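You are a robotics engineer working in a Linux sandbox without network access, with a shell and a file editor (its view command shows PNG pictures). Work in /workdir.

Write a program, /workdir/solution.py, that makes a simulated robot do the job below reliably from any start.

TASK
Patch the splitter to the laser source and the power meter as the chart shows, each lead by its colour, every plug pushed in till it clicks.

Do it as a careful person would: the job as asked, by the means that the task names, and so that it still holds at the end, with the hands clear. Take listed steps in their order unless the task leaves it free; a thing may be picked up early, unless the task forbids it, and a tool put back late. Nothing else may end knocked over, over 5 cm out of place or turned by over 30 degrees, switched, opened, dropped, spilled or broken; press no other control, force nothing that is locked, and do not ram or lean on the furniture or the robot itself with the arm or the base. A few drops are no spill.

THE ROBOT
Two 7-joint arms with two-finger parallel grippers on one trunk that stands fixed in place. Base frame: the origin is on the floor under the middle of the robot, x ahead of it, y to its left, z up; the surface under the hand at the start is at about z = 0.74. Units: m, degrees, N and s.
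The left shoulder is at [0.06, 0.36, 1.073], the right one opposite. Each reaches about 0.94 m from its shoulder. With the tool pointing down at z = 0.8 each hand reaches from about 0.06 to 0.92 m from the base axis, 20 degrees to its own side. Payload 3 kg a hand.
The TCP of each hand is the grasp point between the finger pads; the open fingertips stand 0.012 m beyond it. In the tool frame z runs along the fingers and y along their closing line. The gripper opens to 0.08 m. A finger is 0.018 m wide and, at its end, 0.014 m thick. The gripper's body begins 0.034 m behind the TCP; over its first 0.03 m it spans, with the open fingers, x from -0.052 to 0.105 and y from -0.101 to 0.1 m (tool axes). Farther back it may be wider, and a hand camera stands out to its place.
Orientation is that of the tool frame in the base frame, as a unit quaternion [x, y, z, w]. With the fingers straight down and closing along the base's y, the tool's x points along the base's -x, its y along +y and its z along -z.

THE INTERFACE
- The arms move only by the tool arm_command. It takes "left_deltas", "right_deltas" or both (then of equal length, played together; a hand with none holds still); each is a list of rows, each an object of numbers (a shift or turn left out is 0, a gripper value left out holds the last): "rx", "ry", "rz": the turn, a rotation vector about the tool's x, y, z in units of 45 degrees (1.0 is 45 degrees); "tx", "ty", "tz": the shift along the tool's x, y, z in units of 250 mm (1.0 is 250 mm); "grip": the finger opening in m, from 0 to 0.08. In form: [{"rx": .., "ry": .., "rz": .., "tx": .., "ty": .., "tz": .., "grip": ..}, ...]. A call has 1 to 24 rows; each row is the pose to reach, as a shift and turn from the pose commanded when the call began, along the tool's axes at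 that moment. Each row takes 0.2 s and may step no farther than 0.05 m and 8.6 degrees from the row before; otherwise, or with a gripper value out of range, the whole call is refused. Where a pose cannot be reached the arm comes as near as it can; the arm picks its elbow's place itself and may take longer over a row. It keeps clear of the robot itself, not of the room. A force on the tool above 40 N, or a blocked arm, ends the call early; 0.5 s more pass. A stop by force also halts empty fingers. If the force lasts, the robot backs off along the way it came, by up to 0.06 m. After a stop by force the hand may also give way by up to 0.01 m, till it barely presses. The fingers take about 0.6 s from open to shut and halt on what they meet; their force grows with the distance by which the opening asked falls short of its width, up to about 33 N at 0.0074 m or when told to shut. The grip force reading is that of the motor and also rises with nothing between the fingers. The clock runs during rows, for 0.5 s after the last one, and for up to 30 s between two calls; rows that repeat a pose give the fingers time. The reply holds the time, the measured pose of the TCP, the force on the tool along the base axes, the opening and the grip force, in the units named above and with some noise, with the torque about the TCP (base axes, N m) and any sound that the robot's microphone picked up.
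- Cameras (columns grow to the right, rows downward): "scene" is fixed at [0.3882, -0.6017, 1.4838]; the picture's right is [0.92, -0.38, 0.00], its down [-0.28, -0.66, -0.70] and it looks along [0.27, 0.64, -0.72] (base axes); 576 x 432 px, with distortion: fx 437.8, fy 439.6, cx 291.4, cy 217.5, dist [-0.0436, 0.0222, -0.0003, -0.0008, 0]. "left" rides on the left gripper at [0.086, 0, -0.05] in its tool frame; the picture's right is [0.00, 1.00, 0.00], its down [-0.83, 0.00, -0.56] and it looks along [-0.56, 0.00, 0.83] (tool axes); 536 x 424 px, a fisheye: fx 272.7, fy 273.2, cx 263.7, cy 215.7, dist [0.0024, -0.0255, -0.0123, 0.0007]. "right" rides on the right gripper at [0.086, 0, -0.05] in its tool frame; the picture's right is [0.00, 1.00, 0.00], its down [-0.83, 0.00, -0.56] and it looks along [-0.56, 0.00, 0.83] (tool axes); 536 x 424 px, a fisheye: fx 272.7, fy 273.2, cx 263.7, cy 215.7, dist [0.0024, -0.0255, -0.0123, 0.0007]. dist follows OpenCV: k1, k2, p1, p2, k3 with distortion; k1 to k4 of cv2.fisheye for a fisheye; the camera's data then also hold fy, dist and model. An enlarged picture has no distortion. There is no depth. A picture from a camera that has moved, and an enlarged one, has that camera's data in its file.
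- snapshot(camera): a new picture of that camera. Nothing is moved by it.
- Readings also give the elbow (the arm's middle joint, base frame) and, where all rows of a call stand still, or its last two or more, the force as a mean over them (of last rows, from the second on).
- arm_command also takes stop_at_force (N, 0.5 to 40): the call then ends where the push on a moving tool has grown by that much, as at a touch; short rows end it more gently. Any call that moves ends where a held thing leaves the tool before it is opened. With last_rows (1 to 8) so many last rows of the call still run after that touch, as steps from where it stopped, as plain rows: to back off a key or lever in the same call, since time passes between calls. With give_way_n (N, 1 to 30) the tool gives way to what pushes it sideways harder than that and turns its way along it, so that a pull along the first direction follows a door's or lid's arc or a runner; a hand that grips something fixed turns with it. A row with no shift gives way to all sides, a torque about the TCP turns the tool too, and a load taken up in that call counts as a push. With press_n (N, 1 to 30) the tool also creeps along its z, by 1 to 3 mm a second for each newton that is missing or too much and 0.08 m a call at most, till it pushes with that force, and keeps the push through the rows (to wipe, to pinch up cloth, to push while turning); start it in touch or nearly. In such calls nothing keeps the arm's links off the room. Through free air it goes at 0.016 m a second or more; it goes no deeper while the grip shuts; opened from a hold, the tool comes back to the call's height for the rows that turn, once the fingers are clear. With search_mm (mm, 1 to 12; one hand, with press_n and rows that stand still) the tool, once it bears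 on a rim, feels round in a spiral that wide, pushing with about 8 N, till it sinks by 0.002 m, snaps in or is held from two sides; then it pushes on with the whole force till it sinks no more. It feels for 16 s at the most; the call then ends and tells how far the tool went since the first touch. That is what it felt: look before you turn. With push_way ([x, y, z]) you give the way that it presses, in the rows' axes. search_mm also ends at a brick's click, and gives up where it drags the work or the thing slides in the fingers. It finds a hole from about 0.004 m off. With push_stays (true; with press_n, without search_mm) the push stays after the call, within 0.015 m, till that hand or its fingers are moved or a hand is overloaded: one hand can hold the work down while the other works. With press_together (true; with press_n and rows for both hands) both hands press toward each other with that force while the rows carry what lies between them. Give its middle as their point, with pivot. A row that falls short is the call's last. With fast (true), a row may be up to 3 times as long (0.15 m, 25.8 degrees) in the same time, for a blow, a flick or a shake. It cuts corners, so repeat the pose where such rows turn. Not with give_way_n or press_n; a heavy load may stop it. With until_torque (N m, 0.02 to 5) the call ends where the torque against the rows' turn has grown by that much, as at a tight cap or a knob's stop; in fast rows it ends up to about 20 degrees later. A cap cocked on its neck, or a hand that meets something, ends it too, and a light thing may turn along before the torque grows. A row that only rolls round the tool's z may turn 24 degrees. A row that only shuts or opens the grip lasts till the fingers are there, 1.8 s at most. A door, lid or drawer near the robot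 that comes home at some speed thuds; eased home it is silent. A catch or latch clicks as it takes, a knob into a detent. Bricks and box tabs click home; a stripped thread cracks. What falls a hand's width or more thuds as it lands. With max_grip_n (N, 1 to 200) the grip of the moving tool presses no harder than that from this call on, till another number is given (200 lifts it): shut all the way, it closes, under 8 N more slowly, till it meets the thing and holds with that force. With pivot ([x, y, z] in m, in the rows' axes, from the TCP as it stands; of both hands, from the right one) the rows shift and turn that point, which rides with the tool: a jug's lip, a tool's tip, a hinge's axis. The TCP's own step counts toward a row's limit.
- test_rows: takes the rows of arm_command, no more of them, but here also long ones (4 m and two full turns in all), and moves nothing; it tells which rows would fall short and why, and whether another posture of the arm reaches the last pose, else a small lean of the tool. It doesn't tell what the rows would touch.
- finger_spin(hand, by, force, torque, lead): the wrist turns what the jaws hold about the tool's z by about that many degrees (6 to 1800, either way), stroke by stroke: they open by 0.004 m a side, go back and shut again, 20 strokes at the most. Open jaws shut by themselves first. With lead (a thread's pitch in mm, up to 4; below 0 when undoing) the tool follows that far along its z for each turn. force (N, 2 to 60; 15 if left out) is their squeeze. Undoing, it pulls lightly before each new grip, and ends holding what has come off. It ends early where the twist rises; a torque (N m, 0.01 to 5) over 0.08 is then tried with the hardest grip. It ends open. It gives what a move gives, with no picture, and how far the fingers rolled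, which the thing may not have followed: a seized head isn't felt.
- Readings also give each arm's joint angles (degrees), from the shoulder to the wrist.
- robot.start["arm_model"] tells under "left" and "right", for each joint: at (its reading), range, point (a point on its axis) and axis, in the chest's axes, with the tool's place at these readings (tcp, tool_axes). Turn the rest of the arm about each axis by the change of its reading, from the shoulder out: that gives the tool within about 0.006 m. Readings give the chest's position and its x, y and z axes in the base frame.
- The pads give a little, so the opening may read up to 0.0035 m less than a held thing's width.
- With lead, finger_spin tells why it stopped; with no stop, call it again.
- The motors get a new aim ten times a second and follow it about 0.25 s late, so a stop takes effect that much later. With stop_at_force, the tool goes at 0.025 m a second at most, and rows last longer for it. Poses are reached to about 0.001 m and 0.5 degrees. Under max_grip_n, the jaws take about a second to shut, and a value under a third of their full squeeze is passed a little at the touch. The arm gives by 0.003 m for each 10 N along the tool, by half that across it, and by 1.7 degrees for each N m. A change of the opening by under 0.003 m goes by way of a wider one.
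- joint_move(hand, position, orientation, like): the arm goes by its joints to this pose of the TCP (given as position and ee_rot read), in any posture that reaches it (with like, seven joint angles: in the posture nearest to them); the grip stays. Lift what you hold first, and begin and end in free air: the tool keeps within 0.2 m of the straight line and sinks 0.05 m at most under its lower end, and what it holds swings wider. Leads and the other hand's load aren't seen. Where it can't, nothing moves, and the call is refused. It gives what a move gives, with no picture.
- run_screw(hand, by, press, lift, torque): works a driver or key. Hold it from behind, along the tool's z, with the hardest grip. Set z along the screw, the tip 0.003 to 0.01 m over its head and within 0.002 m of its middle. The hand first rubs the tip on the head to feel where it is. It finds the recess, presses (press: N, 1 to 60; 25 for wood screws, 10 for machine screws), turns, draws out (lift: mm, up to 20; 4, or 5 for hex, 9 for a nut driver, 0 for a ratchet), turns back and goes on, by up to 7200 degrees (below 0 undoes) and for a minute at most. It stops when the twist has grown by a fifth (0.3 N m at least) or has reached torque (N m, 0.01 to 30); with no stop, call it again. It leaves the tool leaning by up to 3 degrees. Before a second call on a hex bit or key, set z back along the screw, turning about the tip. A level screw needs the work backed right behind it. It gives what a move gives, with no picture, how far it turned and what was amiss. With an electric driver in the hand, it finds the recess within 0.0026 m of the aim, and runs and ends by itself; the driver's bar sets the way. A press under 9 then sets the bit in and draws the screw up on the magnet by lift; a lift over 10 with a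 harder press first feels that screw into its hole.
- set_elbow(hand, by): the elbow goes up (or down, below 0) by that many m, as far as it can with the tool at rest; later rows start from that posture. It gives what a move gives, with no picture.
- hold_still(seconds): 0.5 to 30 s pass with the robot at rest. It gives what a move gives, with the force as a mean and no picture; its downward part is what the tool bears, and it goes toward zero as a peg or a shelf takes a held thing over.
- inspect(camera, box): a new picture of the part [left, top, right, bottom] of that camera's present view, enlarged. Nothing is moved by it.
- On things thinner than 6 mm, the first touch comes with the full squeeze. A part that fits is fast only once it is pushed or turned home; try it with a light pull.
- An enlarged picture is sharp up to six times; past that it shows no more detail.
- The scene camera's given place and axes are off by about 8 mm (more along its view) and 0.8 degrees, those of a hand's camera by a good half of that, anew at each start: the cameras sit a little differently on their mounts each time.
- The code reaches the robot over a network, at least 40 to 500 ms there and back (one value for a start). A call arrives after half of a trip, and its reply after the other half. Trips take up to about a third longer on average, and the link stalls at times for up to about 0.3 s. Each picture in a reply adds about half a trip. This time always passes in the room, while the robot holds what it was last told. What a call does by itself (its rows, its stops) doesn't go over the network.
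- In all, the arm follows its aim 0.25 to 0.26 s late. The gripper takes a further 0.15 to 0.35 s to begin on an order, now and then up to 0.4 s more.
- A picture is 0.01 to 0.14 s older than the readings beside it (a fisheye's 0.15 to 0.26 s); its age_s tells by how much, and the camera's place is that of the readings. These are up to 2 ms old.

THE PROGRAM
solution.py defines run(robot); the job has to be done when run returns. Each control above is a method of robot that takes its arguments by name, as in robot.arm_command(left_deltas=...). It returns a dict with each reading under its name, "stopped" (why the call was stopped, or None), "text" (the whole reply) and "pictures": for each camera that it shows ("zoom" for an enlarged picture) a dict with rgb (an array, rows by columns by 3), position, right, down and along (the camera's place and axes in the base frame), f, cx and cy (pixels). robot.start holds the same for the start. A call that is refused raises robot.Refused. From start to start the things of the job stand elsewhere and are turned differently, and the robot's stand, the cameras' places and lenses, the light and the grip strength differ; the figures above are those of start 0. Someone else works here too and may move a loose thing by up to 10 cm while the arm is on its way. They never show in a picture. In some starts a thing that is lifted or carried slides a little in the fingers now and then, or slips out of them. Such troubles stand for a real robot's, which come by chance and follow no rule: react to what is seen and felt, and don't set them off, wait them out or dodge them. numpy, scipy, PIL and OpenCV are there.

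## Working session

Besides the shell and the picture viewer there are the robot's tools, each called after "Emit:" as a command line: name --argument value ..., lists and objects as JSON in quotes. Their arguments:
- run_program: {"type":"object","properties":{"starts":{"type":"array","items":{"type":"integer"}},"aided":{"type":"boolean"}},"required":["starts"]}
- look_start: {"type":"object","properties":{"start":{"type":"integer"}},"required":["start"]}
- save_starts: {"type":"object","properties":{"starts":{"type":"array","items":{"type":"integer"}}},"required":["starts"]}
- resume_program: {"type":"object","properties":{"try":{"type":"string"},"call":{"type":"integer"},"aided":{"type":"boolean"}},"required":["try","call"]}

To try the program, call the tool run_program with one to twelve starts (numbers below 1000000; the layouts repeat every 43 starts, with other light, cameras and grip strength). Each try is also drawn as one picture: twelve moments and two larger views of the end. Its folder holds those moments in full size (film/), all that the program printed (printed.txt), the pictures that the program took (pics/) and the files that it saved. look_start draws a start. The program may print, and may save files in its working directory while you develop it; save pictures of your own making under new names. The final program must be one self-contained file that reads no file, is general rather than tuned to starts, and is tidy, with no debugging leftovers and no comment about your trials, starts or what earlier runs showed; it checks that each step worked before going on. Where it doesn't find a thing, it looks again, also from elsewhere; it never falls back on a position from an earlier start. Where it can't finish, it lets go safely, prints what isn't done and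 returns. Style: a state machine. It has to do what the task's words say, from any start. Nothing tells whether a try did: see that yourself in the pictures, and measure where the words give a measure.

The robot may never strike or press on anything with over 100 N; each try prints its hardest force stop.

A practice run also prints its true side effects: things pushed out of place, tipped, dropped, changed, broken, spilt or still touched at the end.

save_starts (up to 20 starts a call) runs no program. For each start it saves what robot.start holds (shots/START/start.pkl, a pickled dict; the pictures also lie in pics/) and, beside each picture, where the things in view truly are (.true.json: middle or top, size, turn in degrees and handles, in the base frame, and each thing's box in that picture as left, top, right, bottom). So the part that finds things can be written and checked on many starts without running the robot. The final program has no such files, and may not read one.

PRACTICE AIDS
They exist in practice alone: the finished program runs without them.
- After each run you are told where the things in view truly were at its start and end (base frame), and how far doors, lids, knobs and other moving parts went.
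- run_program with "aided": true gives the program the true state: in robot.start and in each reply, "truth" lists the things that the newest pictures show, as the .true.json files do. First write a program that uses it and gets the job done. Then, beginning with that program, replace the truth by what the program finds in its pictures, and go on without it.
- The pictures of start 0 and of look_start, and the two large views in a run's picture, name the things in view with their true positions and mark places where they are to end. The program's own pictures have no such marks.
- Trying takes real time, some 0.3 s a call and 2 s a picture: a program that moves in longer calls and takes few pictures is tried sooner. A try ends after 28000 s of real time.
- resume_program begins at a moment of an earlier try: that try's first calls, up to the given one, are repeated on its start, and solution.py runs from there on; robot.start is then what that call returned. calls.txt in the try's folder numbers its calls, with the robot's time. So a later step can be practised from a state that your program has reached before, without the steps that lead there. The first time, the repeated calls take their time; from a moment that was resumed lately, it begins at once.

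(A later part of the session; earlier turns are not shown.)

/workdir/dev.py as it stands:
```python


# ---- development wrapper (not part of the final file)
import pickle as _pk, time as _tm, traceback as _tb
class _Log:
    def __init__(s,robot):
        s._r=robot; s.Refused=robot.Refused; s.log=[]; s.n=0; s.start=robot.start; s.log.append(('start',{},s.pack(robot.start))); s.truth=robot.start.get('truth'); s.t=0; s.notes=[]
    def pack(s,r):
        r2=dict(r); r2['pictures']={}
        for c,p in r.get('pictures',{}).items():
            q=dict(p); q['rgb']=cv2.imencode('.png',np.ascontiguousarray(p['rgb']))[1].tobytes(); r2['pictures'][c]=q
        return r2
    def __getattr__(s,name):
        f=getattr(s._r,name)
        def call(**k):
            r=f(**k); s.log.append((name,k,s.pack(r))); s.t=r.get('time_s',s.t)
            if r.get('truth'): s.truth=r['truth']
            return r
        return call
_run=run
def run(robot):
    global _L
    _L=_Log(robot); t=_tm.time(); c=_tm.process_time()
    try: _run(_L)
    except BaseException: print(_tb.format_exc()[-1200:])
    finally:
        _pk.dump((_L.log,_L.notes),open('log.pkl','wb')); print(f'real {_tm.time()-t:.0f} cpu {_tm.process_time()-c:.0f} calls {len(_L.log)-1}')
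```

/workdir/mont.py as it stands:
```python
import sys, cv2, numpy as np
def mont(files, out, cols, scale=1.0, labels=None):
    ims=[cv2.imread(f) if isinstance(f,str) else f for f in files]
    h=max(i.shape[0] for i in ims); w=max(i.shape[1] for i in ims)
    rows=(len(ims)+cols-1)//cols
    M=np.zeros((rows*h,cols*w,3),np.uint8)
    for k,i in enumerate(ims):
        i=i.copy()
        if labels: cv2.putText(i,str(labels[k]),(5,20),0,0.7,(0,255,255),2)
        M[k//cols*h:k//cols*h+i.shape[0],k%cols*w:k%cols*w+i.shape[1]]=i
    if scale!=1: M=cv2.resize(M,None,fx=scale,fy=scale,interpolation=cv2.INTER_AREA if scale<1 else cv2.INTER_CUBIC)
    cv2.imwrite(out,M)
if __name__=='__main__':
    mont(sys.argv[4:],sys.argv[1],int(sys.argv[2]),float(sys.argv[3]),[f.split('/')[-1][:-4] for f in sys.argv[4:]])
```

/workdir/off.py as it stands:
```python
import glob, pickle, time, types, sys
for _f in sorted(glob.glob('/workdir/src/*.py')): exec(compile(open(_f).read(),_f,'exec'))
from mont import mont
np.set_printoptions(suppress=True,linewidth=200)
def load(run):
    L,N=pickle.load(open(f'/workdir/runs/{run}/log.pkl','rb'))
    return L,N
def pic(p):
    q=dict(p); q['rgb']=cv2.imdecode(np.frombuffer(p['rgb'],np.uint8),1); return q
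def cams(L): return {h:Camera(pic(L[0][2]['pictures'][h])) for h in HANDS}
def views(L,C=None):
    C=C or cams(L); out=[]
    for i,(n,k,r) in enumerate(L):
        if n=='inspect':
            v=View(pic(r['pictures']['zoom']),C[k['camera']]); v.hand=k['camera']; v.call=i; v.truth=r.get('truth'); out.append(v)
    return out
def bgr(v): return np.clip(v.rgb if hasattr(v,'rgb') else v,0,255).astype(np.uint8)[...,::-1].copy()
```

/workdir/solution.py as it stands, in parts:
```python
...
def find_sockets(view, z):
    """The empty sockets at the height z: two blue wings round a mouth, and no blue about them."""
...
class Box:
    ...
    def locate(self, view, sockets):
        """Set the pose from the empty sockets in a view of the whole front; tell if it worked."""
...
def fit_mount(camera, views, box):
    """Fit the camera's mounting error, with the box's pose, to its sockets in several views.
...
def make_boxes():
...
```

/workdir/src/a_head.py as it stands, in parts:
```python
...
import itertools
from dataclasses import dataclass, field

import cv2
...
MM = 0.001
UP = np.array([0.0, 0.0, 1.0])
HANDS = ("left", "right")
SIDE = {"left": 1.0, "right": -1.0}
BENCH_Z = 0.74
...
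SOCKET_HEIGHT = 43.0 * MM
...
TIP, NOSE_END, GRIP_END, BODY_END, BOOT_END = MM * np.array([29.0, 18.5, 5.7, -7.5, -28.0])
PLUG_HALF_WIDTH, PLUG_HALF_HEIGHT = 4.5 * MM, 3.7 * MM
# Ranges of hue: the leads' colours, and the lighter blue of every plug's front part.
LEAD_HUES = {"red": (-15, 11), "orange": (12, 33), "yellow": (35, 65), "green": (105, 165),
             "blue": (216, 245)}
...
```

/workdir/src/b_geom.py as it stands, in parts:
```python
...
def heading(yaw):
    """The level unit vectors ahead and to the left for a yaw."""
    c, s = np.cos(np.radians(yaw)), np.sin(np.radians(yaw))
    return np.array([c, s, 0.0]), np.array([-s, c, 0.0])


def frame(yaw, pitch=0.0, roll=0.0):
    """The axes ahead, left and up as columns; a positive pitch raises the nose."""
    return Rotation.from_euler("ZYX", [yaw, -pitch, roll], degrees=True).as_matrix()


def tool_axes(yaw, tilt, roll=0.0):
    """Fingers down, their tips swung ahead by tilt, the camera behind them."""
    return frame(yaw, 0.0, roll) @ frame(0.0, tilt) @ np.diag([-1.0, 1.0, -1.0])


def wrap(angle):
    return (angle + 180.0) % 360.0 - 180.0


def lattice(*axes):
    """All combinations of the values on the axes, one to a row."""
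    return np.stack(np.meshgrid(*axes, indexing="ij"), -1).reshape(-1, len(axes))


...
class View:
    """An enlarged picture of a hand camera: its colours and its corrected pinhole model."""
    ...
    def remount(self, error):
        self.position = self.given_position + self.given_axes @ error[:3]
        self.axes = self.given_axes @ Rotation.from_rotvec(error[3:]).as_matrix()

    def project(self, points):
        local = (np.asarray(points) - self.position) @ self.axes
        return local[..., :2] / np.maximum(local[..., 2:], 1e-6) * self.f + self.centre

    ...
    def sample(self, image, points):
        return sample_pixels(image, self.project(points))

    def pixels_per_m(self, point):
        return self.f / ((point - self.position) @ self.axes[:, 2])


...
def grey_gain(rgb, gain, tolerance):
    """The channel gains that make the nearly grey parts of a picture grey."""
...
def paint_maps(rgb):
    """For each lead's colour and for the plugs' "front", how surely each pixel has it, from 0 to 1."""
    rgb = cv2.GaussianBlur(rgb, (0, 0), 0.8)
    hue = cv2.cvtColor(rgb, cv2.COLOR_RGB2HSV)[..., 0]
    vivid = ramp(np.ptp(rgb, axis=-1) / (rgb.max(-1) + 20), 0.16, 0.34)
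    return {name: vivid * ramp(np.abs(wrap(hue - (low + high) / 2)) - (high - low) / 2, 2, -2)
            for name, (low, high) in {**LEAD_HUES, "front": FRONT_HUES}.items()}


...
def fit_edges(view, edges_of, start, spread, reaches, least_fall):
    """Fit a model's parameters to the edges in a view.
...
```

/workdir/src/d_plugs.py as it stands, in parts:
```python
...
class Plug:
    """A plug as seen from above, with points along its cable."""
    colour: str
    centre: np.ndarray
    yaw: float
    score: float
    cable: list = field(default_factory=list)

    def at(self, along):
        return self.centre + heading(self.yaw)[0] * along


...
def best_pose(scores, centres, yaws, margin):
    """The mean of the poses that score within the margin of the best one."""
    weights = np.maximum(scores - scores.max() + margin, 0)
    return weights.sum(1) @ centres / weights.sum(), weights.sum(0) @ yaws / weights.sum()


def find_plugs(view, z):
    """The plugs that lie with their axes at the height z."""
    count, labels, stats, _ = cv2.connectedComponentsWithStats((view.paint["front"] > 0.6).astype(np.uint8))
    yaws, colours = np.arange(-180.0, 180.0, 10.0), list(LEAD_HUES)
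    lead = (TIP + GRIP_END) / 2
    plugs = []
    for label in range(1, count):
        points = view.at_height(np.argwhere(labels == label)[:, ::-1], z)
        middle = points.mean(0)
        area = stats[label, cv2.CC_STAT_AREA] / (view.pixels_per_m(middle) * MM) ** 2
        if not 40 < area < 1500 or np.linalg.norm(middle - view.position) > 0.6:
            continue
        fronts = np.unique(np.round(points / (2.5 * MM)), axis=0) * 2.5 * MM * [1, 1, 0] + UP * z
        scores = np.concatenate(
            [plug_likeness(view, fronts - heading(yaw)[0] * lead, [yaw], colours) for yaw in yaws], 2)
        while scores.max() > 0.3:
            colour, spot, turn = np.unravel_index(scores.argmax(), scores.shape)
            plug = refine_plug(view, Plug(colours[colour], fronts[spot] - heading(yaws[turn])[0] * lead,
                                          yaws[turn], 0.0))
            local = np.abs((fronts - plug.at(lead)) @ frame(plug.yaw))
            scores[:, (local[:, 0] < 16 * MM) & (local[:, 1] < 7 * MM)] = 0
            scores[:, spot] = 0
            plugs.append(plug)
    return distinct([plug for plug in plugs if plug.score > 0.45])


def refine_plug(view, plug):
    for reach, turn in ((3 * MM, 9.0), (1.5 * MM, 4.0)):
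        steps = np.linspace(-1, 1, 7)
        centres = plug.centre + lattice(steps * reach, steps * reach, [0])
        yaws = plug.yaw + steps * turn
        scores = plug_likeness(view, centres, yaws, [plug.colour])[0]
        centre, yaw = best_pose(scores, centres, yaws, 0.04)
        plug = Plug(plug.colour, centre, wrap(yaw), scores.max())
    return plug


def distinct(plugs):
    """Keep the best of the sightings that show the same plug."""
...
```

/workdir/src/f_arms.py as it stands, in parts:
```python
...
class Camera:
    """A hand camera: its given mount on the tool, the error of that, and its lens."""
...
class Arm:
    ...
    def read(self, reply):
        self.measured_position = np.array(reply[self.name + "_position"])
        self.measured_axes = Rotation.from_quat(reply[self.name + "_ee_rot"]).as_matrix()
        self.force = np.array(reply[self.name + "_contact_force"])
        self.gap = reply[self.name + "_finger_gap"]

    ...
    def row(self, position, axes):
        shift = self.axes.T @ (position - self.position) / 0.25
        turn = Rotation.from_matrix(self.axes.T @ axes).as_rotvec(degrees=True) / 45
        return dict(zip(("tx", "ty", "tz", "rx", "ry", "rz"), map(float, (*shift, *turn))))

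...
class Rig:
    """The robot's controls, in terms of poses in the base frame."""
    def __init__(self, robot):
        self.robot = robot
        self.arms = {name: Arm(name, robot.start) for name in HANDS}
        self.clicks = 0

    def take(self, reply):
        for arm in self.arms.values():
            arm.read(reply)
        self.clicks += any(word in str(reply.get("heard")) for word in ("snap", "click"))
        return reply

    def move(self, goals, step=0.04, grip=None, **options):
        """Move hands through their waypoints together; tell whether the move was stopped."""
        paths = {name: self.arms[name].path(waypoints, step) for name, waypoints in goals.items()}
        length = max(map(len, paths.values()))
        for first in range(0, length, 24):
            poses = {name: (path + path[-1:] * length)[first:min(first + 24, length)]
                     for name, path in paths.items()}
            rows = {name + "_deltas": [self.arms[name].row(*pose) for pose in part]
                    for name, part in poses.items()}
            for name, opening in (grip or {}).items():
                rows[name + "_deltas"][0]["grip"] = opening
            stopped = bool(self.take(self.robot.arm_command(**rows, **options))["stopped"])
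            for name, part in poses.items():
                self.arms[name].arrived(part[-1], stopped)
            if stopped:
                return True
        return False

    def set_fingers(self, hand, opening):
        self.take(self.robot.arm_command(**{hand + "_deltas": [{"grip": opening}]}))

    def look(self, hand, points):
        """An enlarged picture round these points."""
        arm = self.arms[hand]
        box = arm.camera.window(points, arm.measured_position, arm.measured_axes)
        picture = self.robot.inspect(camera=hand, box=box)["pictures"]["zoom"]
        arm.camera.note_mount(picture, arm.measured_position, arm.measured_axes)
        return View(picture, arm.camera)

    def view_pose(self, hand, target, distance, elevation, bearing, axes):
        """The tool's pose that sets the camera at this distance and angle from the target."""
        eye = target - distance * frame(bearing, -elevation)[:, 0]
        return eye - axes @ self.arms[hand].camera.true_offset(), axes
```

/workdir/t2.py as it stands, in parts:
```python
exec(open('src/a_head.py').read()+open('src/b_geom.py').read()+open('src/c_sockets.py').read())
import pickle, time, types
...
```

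View /workdir/tmp/a.png

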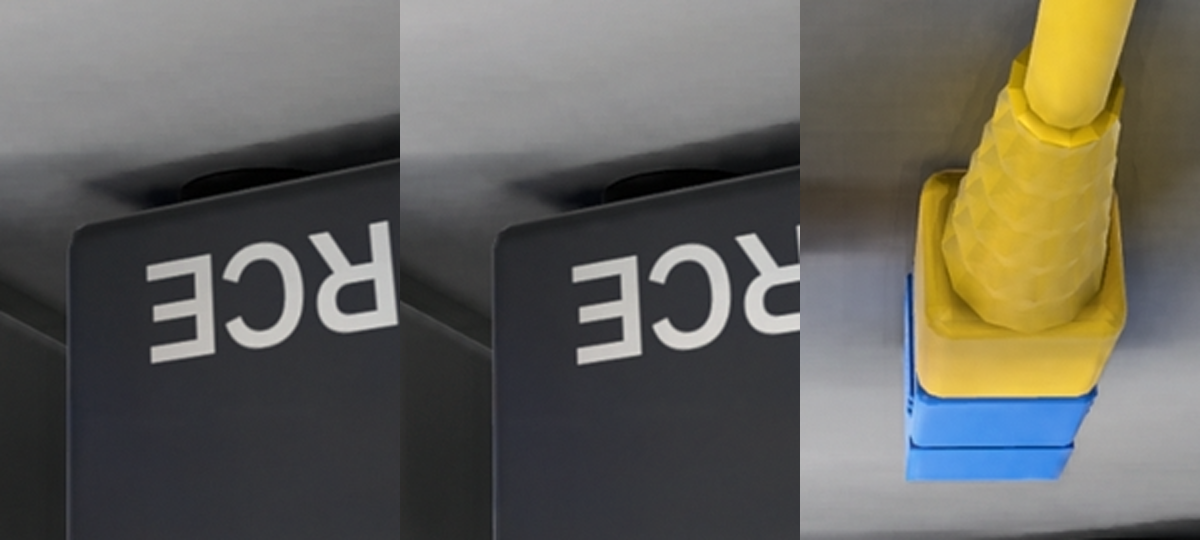

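```bash
cd /workdir && python - <<'E'
s=open('src/a_head.py').read()
s=s.replace('''# Ranges of hue''','''BOOT_RADII = (2.05 * MM, 3.6 * MM)
# Ranges of hue''')
s=s.replace("from dataclasses import dataclass, field\n","from dataclasses import dataclass, replace\nfrom enum import Enum, auto\n")
open('src/a_head.py','w').write(s)
s=open('src/d_plugs.py').read()
s=s.replace('''    """A plug as seen from above, with points along its cable."""
    colour: str
    centre: np.ndarray
    yaw: float
    score: float
    cable: list = field(default_factory=list)

    def at(self, along):
        return self.centre + heading(self.yaw)[0] * along
''','''    """A plug's pose, the view in which it was seen and how surely."""
    colour: str
    centre: np.ndarray
    yaw: float
    pitch: float = 0.0
    view: View = None
    score: float = 0.0

    def axes(self):
        return frame(self.yaw, self.pitch)

    def at(self, along):
        return self.centre + self.axes()[:, 0] * along

    def carried(self, before, after):
        """The plug's pose once the tool that holds it has gone from one pose to another."""
        turn = after[1] @ before[1].T
        x, y, z = turn @ self.axes()[:, 0]
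        return replace(self, centre=after[0] + turn @ (self.centre - before[0]),
                       yaw=np.degrees(np.arctan2(y, x)), pitch=np.degrees(np.arcsin(z)))
''')
s=s.replace('''            plug = refine_plug(view, Plug(colours[colour], fronts[spot] - heading(yaws[turn])[0] * lead,
                                          yaws[turn], 0.0))
''','''            centre = fronts[spot] - heading(yaws[turn])[0] * lead
            plug = refine_plug(view, Plug(colours[colour], centre, yaws[turn]))
''')
s=s.replace("plug = Plug(plug.colour, centre, wrap(yaw), scores.max())","plug = Plug(plug.colour, centre, wrap(yaw), 0.0, view, scores.max())")
s+='''

def trace_cable(plug, length):
    """Follow the cable back from the boot: a point every 10 mm, and the yaw toward the plug."""
    point, yaw, path = plug.at(BOOT_END) - UP * 4 * MM, plug.yaw, []
    for _ in range(round(length / (10 * MM))):
        yaws = yaw + np.linspace(-30, 30, 21)
        runs = point - np.array([heading(y)[0] for y in yaws])[:, None] * MM * np.arange(3, 16, 2)[:, None]
        shares = plug.view.sample(plug.view.paint[plug.colour], runs).mean(1)
        if shares.max() < 0.4:
            break
        yaw = np.average(yaws, weights=np.maximum(shares - 0.9 * shares.max(), 0))
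        point = point - heading(yaw)[0] * 10 * MM
        path.append((point, yaw))
    return path


def clutter(view, points, ignore=()):
    """How surely a cable or plug is seen at each point; the colours to ignore don't count."""
    return sum(view.sample(image, points) for name, image in view.paint.items() if name not in ignore)


# --------------------------------------------------------------------------- the plug in the hand

def boot_radius(along):
    return np.interp(along, [BOOT_END, BODY_END], BOOT_RADII)


def held_likeness(view, plug, shifts, pitches):
    """How well the plug's top and boot show with it shifted along its axes: (shift, pitch)."""
    turns = np.array([frame(plug.yaw, plug.pitch + pitch).T for pitch in pitches])
    centres = (plug.centre + shifts @ plug.axes().T)[:, None, None]

    def share(name, along, across, up):
        return view.sample(view.paint[name], centres + lattice(along, across, up) * MM @ turns).mean(-1)

    top = [PLUG_HALF_HEIGHT / MM]
    front = share("front", [7.5, 11, 16, 22, 26.5], [-2.5, 0, 2.5], top)
    spill = share("front", [-1, 3.5, 31, 35], [-2, 2], top)
    body = share(plug.colour, [-5, 0, 3.5], [-2.5, 0, 2.5], top)
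    boot = share(plug.colour, [-21, -24, -27], [-1.6, 1.6], [0])
    beside = share(plug.colour, [-27.5], [-3.2, 3.2], [0])
    return 0.5 * (front - spill) + 0.2 * body + 0.3 * (boot - 0.5 * beside)


def held_outline(colour):
    """The edges that show between and behind the fingers: (paint, points, tangents, outwards)."""
    x, y, _ = np.eye(3)
    across = np.linspace(-2.5, 2.5, 9) * MM
    entries = [("front", lattice([TIP - 0.5 * MM], across, [PLUG_HALF_HEIGHT]), y, x),
               ("front", lattice([GRIP_END], across, [PLUG_HALF_HEIGHT]), y, -x)]
    for way in (-1, 1):
        side = lattice(np.linspace(9, 25, 7) * MM, [way * 4.2 * MM], [PLUG_HALF_HEIGHT - 0.4 * MM])
        boot = np.array([[s, way * boot_radius(s), 0] for s in np.linspace(-27.5, -21, 7) * MM])
        entries += [("front", side, x, way * y), (colour, boot, (boot[-1] - boot[0]) / (6.5 * MM), way * y)]
    return entries


def fit_held_plug(view, guess):
    """Measure the plug between the fingers, near the guessed pose; None if it isn't seen there."""
    plug = guess
    for shifts, pitches in (
            (lattice([0], [-1.5, 0, 1.5], np.arange(-6, 6.1, 0.5)), np.arange(-20, 20.1, 2.0)),
            (lattice([0], np.linspace(-1, 1, 5), np.linspace(-1, 1, 9)), np.linspace(-3, 3, 7))):
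        scores = held_likeness(view, plug, shifts * MM, pitches)
        shift, pitch = best_pose(scores, shifts * MM, pitches, 0.03)
        plug = replace(plug, centre=plug.centre + plug.axes() @ shift, pitch=plug.pitch + pitch,
                       score=scores.max())
    if plug.score < 0.55:
        return None
    outline = held_outline(plug.colour)

    def posed(values):
        return replace(plug, centre=plug.centre + plug.axes() @ values[:3], yaw=plug.yaw + values[3],
                       pitch=plug.pitch + values[4], view=view)

    def edges_of(values):
        trial = posed(values)
        axes = trial.axes().T
        return [(view.paint[name], trial.centre + points @ axes,
                 np.tile(tangent @ axes, (len(points), 1)), np.tile(outward @ axes, (len(points), 1)))
                for name, points, tangent, outward in outline]

    spread = np.array([0.3 * MM, 2 * MM, 2 * MM, 1.5, 3.0])
    values, shares = fit_edges(view, edges_of, np.zeros(5), spread, (8, 4), 0.15)
    return posed(values) if min(shares[:2]) > 0.5 else None
'''
open('src/d_plugs.py','w').write(s)
E
cat > t9.py <<'E'
from off import *
L=pickle.load(open('runs/006_start0/log.pkl','rb'))
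c=Camera(pickle.load(open('shots/0/start.pkl','rb'))['pictures']['left']); c.error=np.r_[np.array([-6.6,0.4,10.3])/1000,np.radians([0.29,0.15,-0.14])]
ims=[]
def drawfit(v,p):
    im=cv2.resize(bgr(v),None,fx=2,fy=2,interpolation=cv2.INTER_CUBIC)
    for n,P,t,o in held_outline(p.colour):
        for q in v.project(p.centre+P@p.axes().T): cv2.circle(im,(int(q[0]*2+1),int(q[1]*2+1)),1,(0,0,255),-1)
    q=(v.project(p.at(-0.008))*2).astype(int); return im[max(q[1]-290,0):q[1]+250,max(q[0]-150,0):q[0]+150]
for i in (19,23,25,27,31):
    r=[x[2] for x in L[:i] if 'left_position' in x[2]][-1]; pos=np.array(r['left_position']); A=Rotation.from_quat(r['left_ee_rot']).as_matrix()
    v=View(L[i][2]['pictures']['zoom'],c); F=A@tool_axes(0,20).T; yaw=np.degrees(np.arctan2(F[1,0],F[0,0]))
    g=Plug('yellow',pos+F@[0.003,0,-0.0115],yaw); t=time.time(); p=fit_held_plug(v,g)
    print(i,((p.centre-pos)@F*1000).round(2),round(p.yaw-yaw,2),round(p.pitch,2),round(p.score,2),(p.at(TIP)*1000).round(2),time.time()-t)
    ims.append(drawfit(v,p))
mont(ims,'tmp/a.png',5)
E
python t9.py
```

```text
19 [  2.94  -0.06 -10.01] -0.38 0.06 0.9 [719.83 268.62 744.82] 0.01197671890258789
23 [ 3.03 -0.58 -9.94] 1.07 0.04 0.89 [720.55 269.53 745.19] 0.012136697769165039
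25 [  2.89  -0.47 -10.13] 0.23 0.42 0.97 [720.5  268.49 790.29] 0.011469364166259766Traceback (most recent call last):
  File "/workdir/t9.py", line 14, in <module>
    print(i,((p.centre-pos)@F*1000).round(2),round(p.yaw-yaw,2),round(p.pitch,2),round(p.score,2),(p.at(TIP)*1000).round(2),time.time()-t)
              ^^^^^^^^
AttributeError: 'NoneType' object has no attribute 'centre'
```

View /workdir/tmp/a.png

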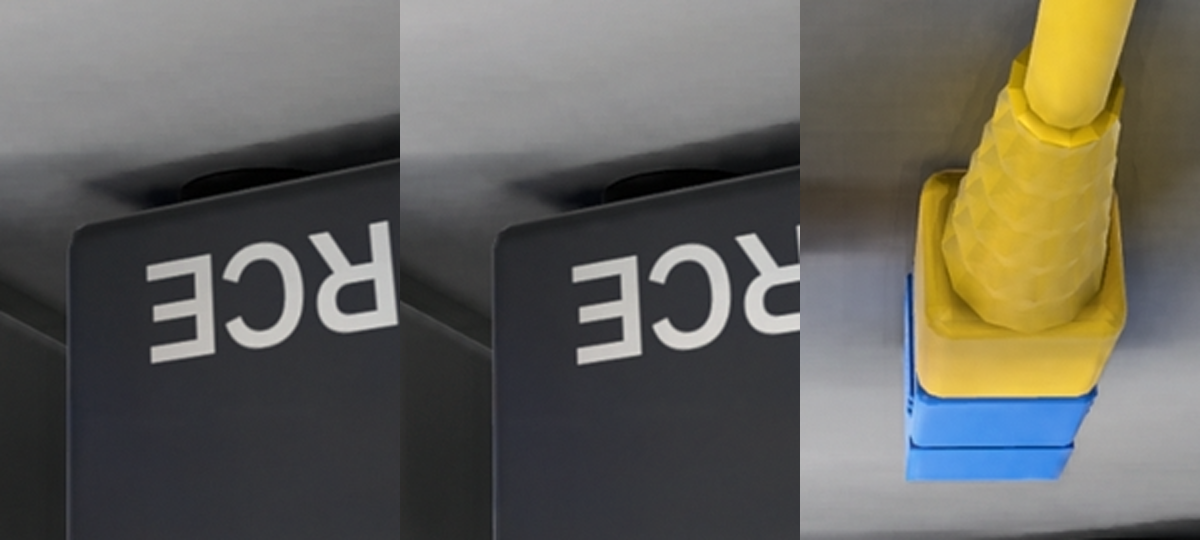

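```bash
cd /workdir && cat > t10.py <<'E'
from off import *
L=pickle.load(open('runs/006_start0/log.pkl','rb'))
c=Camera(pickle.load(open('shots/0/start.pkl','rb'))['pictures']['left'])
for i in (25,27,31):
    raw=L[i][2]['pictures']['zoom']['rgb']; v=View(L[i][2]['pictures']['zoom'],c)
    hsv=cv2.cvtColor(cv2.GaussianBlur(v.rgb,(0,0),0.8),cv2.COLOR_RGB2HSV)
    print(i,c.gain.round(3),grey_gain(raw,c.gain,0.12).round(3),[ (y,int(hsv[y,325,0]),round(float(hsv[y,325,1]),2)) for y in range(290,380,8)], raw[322,325])
E
python t10.py
```

```text
25 [1.028 1.01  0.965] [1.022 1.009 0.971] [(290, 44, 0.43), (298, 43, 0.45), (306, 44, 0.27), (314, 213, 0.65), (322, 212, 0.7), (330, 212, 0.68), (338, 212, 0.67), (346, 211, 0.66), (354, 240, 0.11), (362, 222, 0.1), (370, 225, 0.12), (378, 226, 0.09)] [ 63 131 218]
27 [1.028 1.01  0.965] [1.015 1.008 0.977] [(290, 40, 0.32), (298, 41, 0.33), (306, 37, 0.14), (314, 217, 0.51), (322, 215, 0.54), (330, 216, 0.5), (338, 214, 0.58), (346, 213, 0.59), (354, 227, 0.51), (362, 223, 0.51), (370, 223, 0.51), (378, 220, 0.8)] [101 151 230]
31 [1.028 1.01  0.965] [1.015 1.007 0.978] [(290, 37, 0.3), (298, 40, 0.3), (306, 38, 0.15), (314, 217, 0.57), (322, 215, 0.63), (330, 216, 0.6), (338, 214, 0.62), (346, 213, 0.6), (354, 220, 0.81), (362, 221, 0.76), (370, 222, 0.6), (378, 227, 0.1)] [ 81 138 225]
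```

```bash
cd /workdir && cat > t7.py <<'E'
from off import *
H=[]
for s in (1,3,4,5,8,10,15,21,26,29,37,39):
    L,N=load(f'009_start{s}')
    for v in views(L)[:2]:
        im=cv2.GaussianBlur(v.rgb,(0,0),0.8); g=cv2.cvtColor(im,cv2.COLOR_RGB2HSV); hsv=cv2.cvtColor((im/255)**2.2,cv2.COLOR_RGB2HSV); ch=np.ptp(im,axis=-1)
        m=(g[...,1]>0.5)&(ch>40); m[int(v.project(np.array([0.76,0,0.74]))[1]):]=False; o=[]
        for lo,hi in ((-15,11),(12,33),(35,65),(105,165),(200,215),(216,245)):
            k=m&(abs(wrap(g[...,0]-(lo+hi)/2))<(hi-lo)/2)
            o.append(np.percentile(wrap(hsv[...,0][k]-100)+100,[10,50,90]) if k.sum()>30 else [np.nan]*3)
        H.append(o)
H=np.array(H)
for k in range(6): print(np.nanmin(H[:,k],0).round(1),np.nanmedian(H[:,k],0).round(1),np.nanmax(H[:,k],0).round(1))
E
python t7.py
```

```text
[-2.1  0.3  0.7] [0.5 0.8 1. ] [0.8 1.  1.4]
[ 9.4 11.1 12.6] [11.1 12.1 13.4] [12.3 13.5 15.6]
[37.7 38.4 39.2] [38.6 39.4 40.3] [39.5 40.7 42. ]
[128.3 129.1 129.8] [129.1 129.7 130.7] [133.7 134.9 137. ]
[218.4 220.2 223.4] [222.  224.2 225.2] [224.  225.  226.9]
[222.6 223.7 225.9] [224.7 226.4 228.3] [227.6 228.4 230.3]
```

```bash
cd /workdir && python - <<'E'
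s=open('src/a_head.py').read()
s=s.replace('''{"red": (-15, 11), "orange": (12, 33), "yellow": (35, 65), "green": (105, 165),''','''{"red": (-15, 9), "orange": (9, 31), "yellow": (31, 65), "green": (105, 165),''')
s+='''
# The tool leans back by TILT to hold a plug, which then lies GRIP_DROP under the TCP.
TILT = 20.0
GRIP_DROP = 11.0 * MM
'''
open('src/a_head.py','w').write(s)
s=open('src/b_geom.py').read()
s=s.replace('''    hue = cv2.cvtColor(rgb, cv2.COLOR_RGB2HSV)[..., 0]
''','''    hue, saturation, _ = cv2.split(cv2.cvtColor(rgb, cv2.COLOR_RGB2HSV))
    hue -= 15 * (0.76 - saturation) * (np.abs(hue - 220) < 20)  # sheen turns the blues toward violet
''')
open('src/b_geom.py','w').write(s)
s=open('src/f_arms.py').read()
s=s.replace('''        self.clicks = 0

''','''        self.clicks = 0
        self.settled = True

''')
s=s.replace('''            stopped = bool(self.take(self.robot.arm_command(**rows, **options))["stopped"])
''','''            stopped = bool(self.take(self.robot.arm_command(**rows, **options))["stopped"])
            self.settled = False
''')
s=s.replace('''        arm = self.arms[hand]
        box = arm''','''        if not self.settled:
            self.take(self.robot.hold_still(seconds=0.5))
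            self.settled = True
        arm = self.arms[hand]
        box = arm''')
s=s.replace('''    def set_fingers(self''','''    def reaches(self, hand, poses):
        """Whether the hand could go through these poses, one after the other."""
        rows = [self.arms[hand].row(*pose) for pose in poses]
        reply = self.robot.test_rows(**{hand + "_deltas": rows})
        return reply

    def set_fingers(self''')
open('src/f_arms.py','w').write(s)
E
cat > e7.py <<'E'


def run(robot):
    rig=Rig(robot); boxes=make_boxes(); z=BENCH_Z+SOCKET_HEIGHT
    for p in ([(np.array([0.7,0.0,0.8]),tool_axes(0,20))],[(np.array([0.7,0.0,0.8]),tool_axes(0,20)),(np.array([0.78,-0.2,0.8]),tool_axes(0,20))],[(np.array([0.7,0.1,0.8]),tool_axes(130,20))]):
        r=rig.reaches('left',p); print({k:v for k,v in r.items() if k!='truth'})
    rig.move({h:[(np.array([0.56,y,0.98]),tool_axes(0,20))] for h,y in zip(HANDS,(0.12,-0.22))})
    for h,y,name in (('left',0.24,'source'),('left',0.02,'splitter'),('right',-0.24,'meter')):
        v=rig.look(h,lattice([0.74,0.82],[y-0.2,y+0.2],[z]))
        assert boxes[name].locate(v,find_sockets(v,z))
    own={'left':boxes['splitter'],'right':boxes['meter']}; V={h:[] for h in HANDS}
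    for yaw,tilt,roll,dist,el,az in [(0,20,0,0.22,28,0),(-40,10,0,0.21,38,-20),(0,10,22,0.22,38,0),(40,10,0,0.21,38,20),(0,30,-22,0.25,26,0),(0,0,0,0.21,45,0)]:
        rig.move({h:[rig.view_pose(h,own[h].middle+[0,0.03*SIDE[h],0],dist,el,az,tool_axes(yaw,tilt,roll))] for h in HANDS})
        for h in HANDS: V[h].append(rig.look(h,own[h].front(0.04)))
    for h in HANDS:
        c=rig.arms[h].camera; r=fit_mount(c,V[h],own[h]); print(h,round(r*1000,3),(c.error[:3]*1000).round(1),np.degrees(c.error[3:]).round(2),round(c.socket_z*1000,2))
    y=boxes['splitter'].middle[1]
    rig.move({'left':[(np.array([0.6,y+0.03,0.98]),tool_axes(0,55))],'right':[(np.array([0.55,-0.4,0.98]),tool_axes(0,20))]})
    rig.look('left',lattice([0.98],[y-0.3,y+0.25],[0.85,1.15]))
    rig.move({h:[(np.array([0.586,0.2*SIDE[h]-0.03,0.99]),tool_axes(0,0))] for h in HANDS})
    P=[]
    for h,y in (('left',0.3),('left',0.07),('right',-0.15),('right',-0.38)):
        v=rig.look(h,lattice([0.5,0.82],[y-0.15,y+0.15],[BENCH_Z])); P+=find_plugs(v,0.746)
    P=distinct(P); print(len(P))
    for colour in LEAD_HUES:
        c=[p for p in P if p.colour==colour and p.centre[0]+0.1*abs(np.sin(np.radians(p.yaw)))<0.75]
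        if not c: continue
        p=c[0]; h='left' if p.centre[1]>-0.03 else 'right'; o='left' if h=='right' else 'right'; arm=rig.arms[h]
        rig.move({h:[rig.view_pose(h,p.centre,0.21,70,p.yaw,tool_axes(p.yaw,0))],o:[(np.array([0.55,0.42*SIDE[o],0.98]),tool_axes(0,0))]},grip={h:0.02})
        v=rig.look(h,p.centre+lattice([-0.075,0.05],[-0.05,0.05],[0])@frame(p.yaw).T)
        bench=arm.camera.socket_z-SOCKET_HEIGHT
        p=min(find_plugs(v,bench+7*MM),key=lambda q:np.linalg.norm(q.centre-p.centre)); A=tool_axes(p.yaw,20)
        t=p.at(-3*MM); t[2]=bench+0.0148
        rig.move({h:[(t-A[:,2]*0.1,A),(t-A[:,2]*0.012,A)]},step=0.03)
        st=rig.move({h:[(t+A[:,2]*0.003,A)]},step=0.002,stop_at_force=3); zt=arm.measured_position[2]
        rig.move({h:[(arm.position+UP*0.7*MM,A)]}); rig.set_fingers(h,0.0)
        pts=lambda: arm.measured_position+lattice([-0.03,0.035],[-0.012,0.012],[-0.02,-0.003])@frame(p.yaw).T
        rig.look(h,pts()); n=len(robot.log)-1; low=arm.position.copy()
        rig.move({h:[(low+UP*0.05,A)]},step=0.02); rig.look(h,pts())
        robot.notes.append(dict(colour=colour,hand=h,centre=p.centre,yaw=p.yaw,bench=bench,calls=(n,len(robot.log)-1),err=arm.camera.error))
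        print(colour,h,st,round((zt-bench)*1000,1),arm.gap)
        rig.move({h:[(low+UP*0.001,A)]},step=0.02); rig.set_fingers(h,0.02); rig.move({h:[(low-A[:,2]*0.14,A)]})
E
cat src/*.py e7.py dev.py > solution.py
```

```text
(no output)
```

Emit:
run_program --starts '[4]' --aided true

```text
start 4: the program ran to its end; ended at 151 s after 116 calls; force stops 0; side effects: none; picture: runs/011_start4/film.png
truly, at the start (base frame, m): yellow test lead middle [0.603, 0.212, 0.742]; yellow plug middle [0.715, 0.258, 0.744], turned -79.0 degrees; yellow plug middle [0.738, 0.216, 0.744], turned -82.0 degrees; blue test lead middle [0.577, -0.19, 0.744]; blue plug middle [0.709, -0.186, 0.744], turned -102.0 degrees; blue plug middle [0.693, -0.249, 0.744], turned -101.0 degrees; orange test lead middle [0.596, 0.08, 0.742]; orange plug middle [0.722, 0.05, 0.744], turned -116.0 degrees; orange plug middle [0.697, 0.0, 0.744], turned -116.0 degrees; green test lead middle [0.603, -0.301, 0.742]; green plug middle [0.722, -0.358, 0.744], turned -123.0 degrees; green plug middle [0.686, -0.396, 0.744], turned -128.0 degrees; red test lead middle [0.579, -0.119, 0.742]; red plug middle [0.7, -0.074, 0.744], turned -82.0 degrees; red plug middle [0.708, -0.129, 0.744], turned -82.0 degrees; power meter middle [0.85, -0.257, 0.792], turned -85.0 degrees
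truly, at the end (base frame, m): yellow test lead middle [0.604, 0.212, 0.742]; yellow plug middle [0.715, 0.257, 0.744], turned -79.0 degrees; yellow plug middle [0.738, 0.216, 0.744], turned -82.0 degrees; blue test lead middle [0.577, -0.195, 0.744]; blue plug middle [0.708, -0.188, 0.744], turned -97.0 degrees; blue plug middle [0.694, -0.249, 0.744], turned -101.0 degrees; orange test lead middle [0.596, 0.08, 0.742]; orange plug middle [0.722, 0.05, 0.744], turned -116.0 degrees; orange plug middle [0.698, 0.002, 0.744], turned -116.0 degrees; green test lead middle [0.604, -0.301, 0.742]; green plug middle [0.722, -0.358, 0.744], turned -123.0 degrees; green plug middle [0.686, -0.397, 0.744], turned -128.0 degrees; red test lead middle [0.58, -0.12, 0.742]; red plug middle [0.7, -0.074, 0.744], turned -82.0 degrees; red plug middle [0.709, -0.129, 0.744], turned -82.0 degrees; power meter middle [0.85, -0.257, 0.792], turned -85.0 degrees
{'stopped': None, 'text': 'every row is in reach', 'every row is in reach': '', 'pictures': {}}
{'stopped': None, 'text': 'left hand would fall short: row 2 (row 2: the arm is stretched; short by 0.07 m and 0.0 degrees; no clear posture reaches the last pose from here)', 'left hand would fall short': 'row 2 (row 2: the arm is stretched; short by 0.07 m and 0.0 degrees; no clear posture reaches the last pose from here)', 'pictures': {}}
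{'stopped': None, 'text': 'left hand would fall short: row 1 (row 1: joint 2, 7 at its end (1 is at the shoulder); short by 0.017 m and 7.0 degrees; another posture of the arm reaches the last pose)', 'left hand would fall short': 'row 1 (row 1: joint 2, 7 at its end (1 is at the shoulder); short by 0.017 m and 7.0 degrees; another posture of the arm reaches the last pose)', 'pictures': {}}
left 0.121 [-3.2 -4.4  0.4] [ 0.07  0.13 -0.24] 783.0
right 0.074 [3.4 0.9 7.1] [ 0.07  0.39 -0.26] 783.64
10
red right True 14.3 0.0084
orange left True 14.8 0.0083
yellow left True 14.6 0.008
green right True 14.0 0.0084
blue right True 14.2 0.0082
real 188 cpu 17 calls 116
```

```bash
cd /workdir && cat > t11.py <<'E'
from off import *
def drawfit(v,p,ok=True):
    k=9000/v.pixels_per_m(p.centre)*1.3; im=cv2.resize(bgr(v),None,fx=k,fy=k,interpolation=cv2.INTER_CUBIC)
    for n,P,t,o in held_outline(p.colour):
        for q in v.project(p.centre+P@p.axes().T): cv2.circle(im,(int((q[0]+.5)*k),int((q[1]+.5)*k)),1,(255,255,255) if ok else (0,0,0),-1)
    q=(v.project(p.at(-0.008))*k).astype(int); return im[max(q[1]-190,0):q[1]+170,max(q[0]-100,0):q[0]+100]
if __name__=='__main__':
  L,N=load(sys.argv[1]); C=cams(L); V={v.call:v for v in views(L,C)}; ims=[]
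  for n in N:
    for j,i in enumerate(n['calls']):
        v=V[i]; v.remount(n['err']); r=L[i-1][2]; h=n['hand']; pos=np.array(r[h+'_position']); A=Rotation.from_quat(r[h+'_ee_rot']).as_matrix(); F=A@tool_axes(0,20).T
        g=Plug(n['colour'],np.array([*n['centre'][:2],pos[2]-GRIP_DROP]),n['yaw']); p=fit_held_plug(v,g)
        if p: print(n['colour'],j,((p.centre-pos)@F*1000).round(2),round(p.yaw-n['yaw'],2),round(p.pitch,2),round(p.score,2),'tip z',round((p.at(TIP)[2]-n['bench'])*1000,2),round(v.f))
        else: print(n['colour'],j,None)
        ims.append(drawfit(v,p or g,p is not None))
  mont(ims[::2]+ims[1::2],'tmp/a.png',5)
E
python t11.py 011_start4
```

```text
red 0 None
red 1 [ 0.44  0.43 -9.06] 0.31 0.07 0.77 tip z 56.14 1254
orange 0 [  1.41  -0.65 -10.8 ] 0.47 0.23 0.81 tip z 4.72 1426
orange 1 [  1.89  -0.43 -11.15] 0.26 0.37 0.76 tip z 53.74 1426
yellow 0 [  3.45   0.11 -10.82] 0.26 0.13 0.76 tip z 4.86 1424
yellow 1 [  4.23   0.28 -11.06] 0.23 0.23 0.79 tip z 55.07 1428
green 0 [  2.34   0.57 -10.97] -0.05 0.51 0.75 tip z 4.66 1254
green 1 None
blue 0 [ 3.63  0.26 -9.9 ] -0.34 -0.92 0.96 tip z 4.71 1254
blue 1 [  2.53  -0.47 -13.69] 0.91 7.08 0.94 tip z 53.06 1251
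```

View /workdir/tmp/a.png

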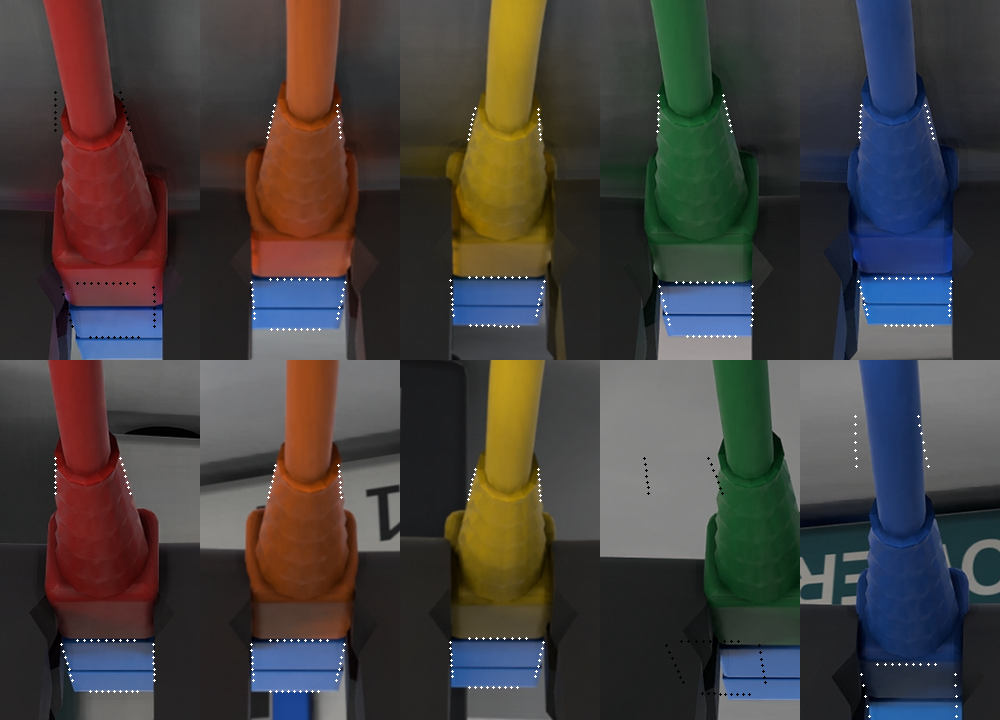

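```bash
cd /workdir && cat > t12.py <<'E'
from off import *
L,N=load('011_start4'); C=cams(L); V={v.call:v for v in views(L,C)}
for n in N:
    h=n['hand']
    if n['colour'] in('green','red'):
      for i in range(n['calls'][0]-6,n['calls'][1]):
        nm,k,r=L[i]
        if h+'_position' in r: print(n['colour'],i,nm,r[h+'_position'],Rotation.from_matrix(Rotation.from_quat(r[h+'_ee_rot']).as_matrix()@tool_axes(n['yaw'],20).T).as_rotvec(degrees=True).round(1),r[h+'_contact_force'],r[h+'_joint angles'],r['stopped'] and r['stopped'][:20])
    for j,i in enumerate(n['calls']):
        if (n['colour'],j) in (('red',0),('blue',0),('blue',1)):
            v=V[i]; v.remount(n['err']); r=L[i-1][2]; pos=np.array(r[h+'_position']); g=Plug(n['colour'],np.array([*n['centre'][:2],pos[2]-GRIP_DROP+0.001]),n['yaw'])
            px=v.project(np.array([g.at(s*MM)+UP*3.7*MM for s in (-3,12,24)])); c=v.sample(cv2.GaussianBlur(v.rgb,(0,0),1.5),np.array([g.at(s*MM)+UP*3.7*MM for s in (-3,12,24)]))
            print(n['colour'],j,c.round().tolist(),cv2.cvtColor(c[None],cv2.COLOR_RGB2HSV)[0,:,:2].round(2).tolist())
L=pickle.load(open('runs/008_start0/log.pkl','rb'))
print([(i,k['camera'],k['box']) for i,(n,k,r) in enumerate(L) if n=='inspect'],[i for i,(n,k,r) in enumerate(L) if r.get('heard')])
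E
python t12.py
```

```text
red 45 arm_command [0.7035, -0.1285, 0.7669] [-0.5  0.2  0. ] [-1.0, 0.6, -0.3] [18.9, 45.4, -0.7, 106.5, -21.2, 9.4, 30.4] None
red 46 arm_command [0.7074, -0.1283, 0.7549] [-0.5  0.2  0. ] [-0.9, 0.4, -0.2] [18.9, 47.5, -0.8, 104.7, -21.0, 9.0, 30.3] stopped in row 8 (ri
red 47 arm_command [0.7072, -0.1282, 0.7548] [ 0.1 -0.1  0. ] [-0.4, -0.4, -0.4] [18.5, 47.5, -0.5, 105.0, -20.9, 8.1, 30.2] None
red 48 arm_command [0.7073, -0.1283, 0.7548] [ 0.1 -0.1  0. ] [0.2, 0.0, 0.1] [18.5, 47.5, -0.5, 105.0, -20.9, 8.1, 30.1] None
red 49 hold_still [0.7073, -0.1283, 0.7548] [ 0.1 -0.1  0. ] [-0.4, -0.2, -0.1] [18.5, 47.5, -0.5, 105.0, -20.9, 8.1, 30.2] None
red 51 arm_command [0.7075, -0.1299, 0.8058] [ 0.2 -0.1  0.1] [-0.6, -0.1, -0.3] [16.8, 40.7, 1.5, 108.1, -20.1, 12.0, 28.4] None
red 52 hold_still [0.7075, -0.1299, 0.8058] [ 0.1 -0.1  0. ] [-0.2, -0.9, 0.1] [16.8, 40.7, 1.5, 108.1, -20.1, 12.0, 28.4] None
red 0 [[129.0, 42.0, 45.0], [74.0, 95.0, 158.0], [46.0, 86.0, 153.0]] [[357.9700012207031, 0.6700000166893005], [224.72999572753906, 0.5299999713897705], [217.57000732421875, 0.699999988079071]]
green 90 arm_command [0.6814, -0.3904, 0.7681] [ 0.3 -0.1 -0. ] [-0.3, -0.1, -0.5] [11.7, 39.7, -15.2, 118.8, -20.6, 7.1, 58.9] None
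green 91 arm_command [0.685, -0.3934, 0.7546] [ 0.3 -0.1 -0. ] [1.9, -0.5, -0.2] [11.2, 42.0, -14.9, 117.2, -20.2, 6.4, 58.7] stopped in row 9 (ri
green 92 arm_command [0.6851, -0.3938, 0.7559] [ 0.3 -0.1 -0. ] [1.0, 0.8, 0.3] [11.1, 41.9, -14.9, 117.2, -20.2, 6.4, 58.6] None
green 93 arm_command [0.6851, -0.3938, 0.756] [-0.2 -0.2  0. ] [-0.1, -0.4, 0.5] [12.1, 42.0, -15.8, 117.3, -20.5, 6.2, 59.2] None
green 94 hold_still [0.6851, -0.3937, 0.756] [-0.2 -0.2  0. ] [0.7, 0.4, 0.1] [12.1, 42.0, -15.8, 117.3, -20.5, 6.2, 59.2] None
green 96 arm_command [0.6861, -0.3902, 0.8064] [-0.2 -0.2  0. ] [1.0, -0.4, -0.6] [12.1, 34.6, -15.3, 119.9, -20.2, 10.9, 57.4] None
green 97 hold_still [0.6861, -0.3902, 0.8062] [-0.2 -0.2  0. ] [-0.2, -0.4, -0.1] [12.1, 34.7, -15.3, 119.9, -20.2, 10.9, 57.4] None
blue 0 [[35.0, 54.0, 115.0], [42.0, 109.0, 191.0], [47.0, 110.0, 188.0]] [[226.25, 0.6899999976158142], [213.08999633789062, 0.7799999713897705], [212.9600067138672, 0.75]]
blue 1 [[38.0, 47.0, 61.0], [41.0, 100.0, 168.0], [37.0, 100.0, 168.0]] [[217.44000244140625, 0.3700000047683716], [212.11000061035156, 0.7599999904632568], [211.22999572753906, 0.7799999713897705]]
[(23, 'left', [200, 250, 330, 380]), (29, 'right', [150, 200, 300, 350])] [19]
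```

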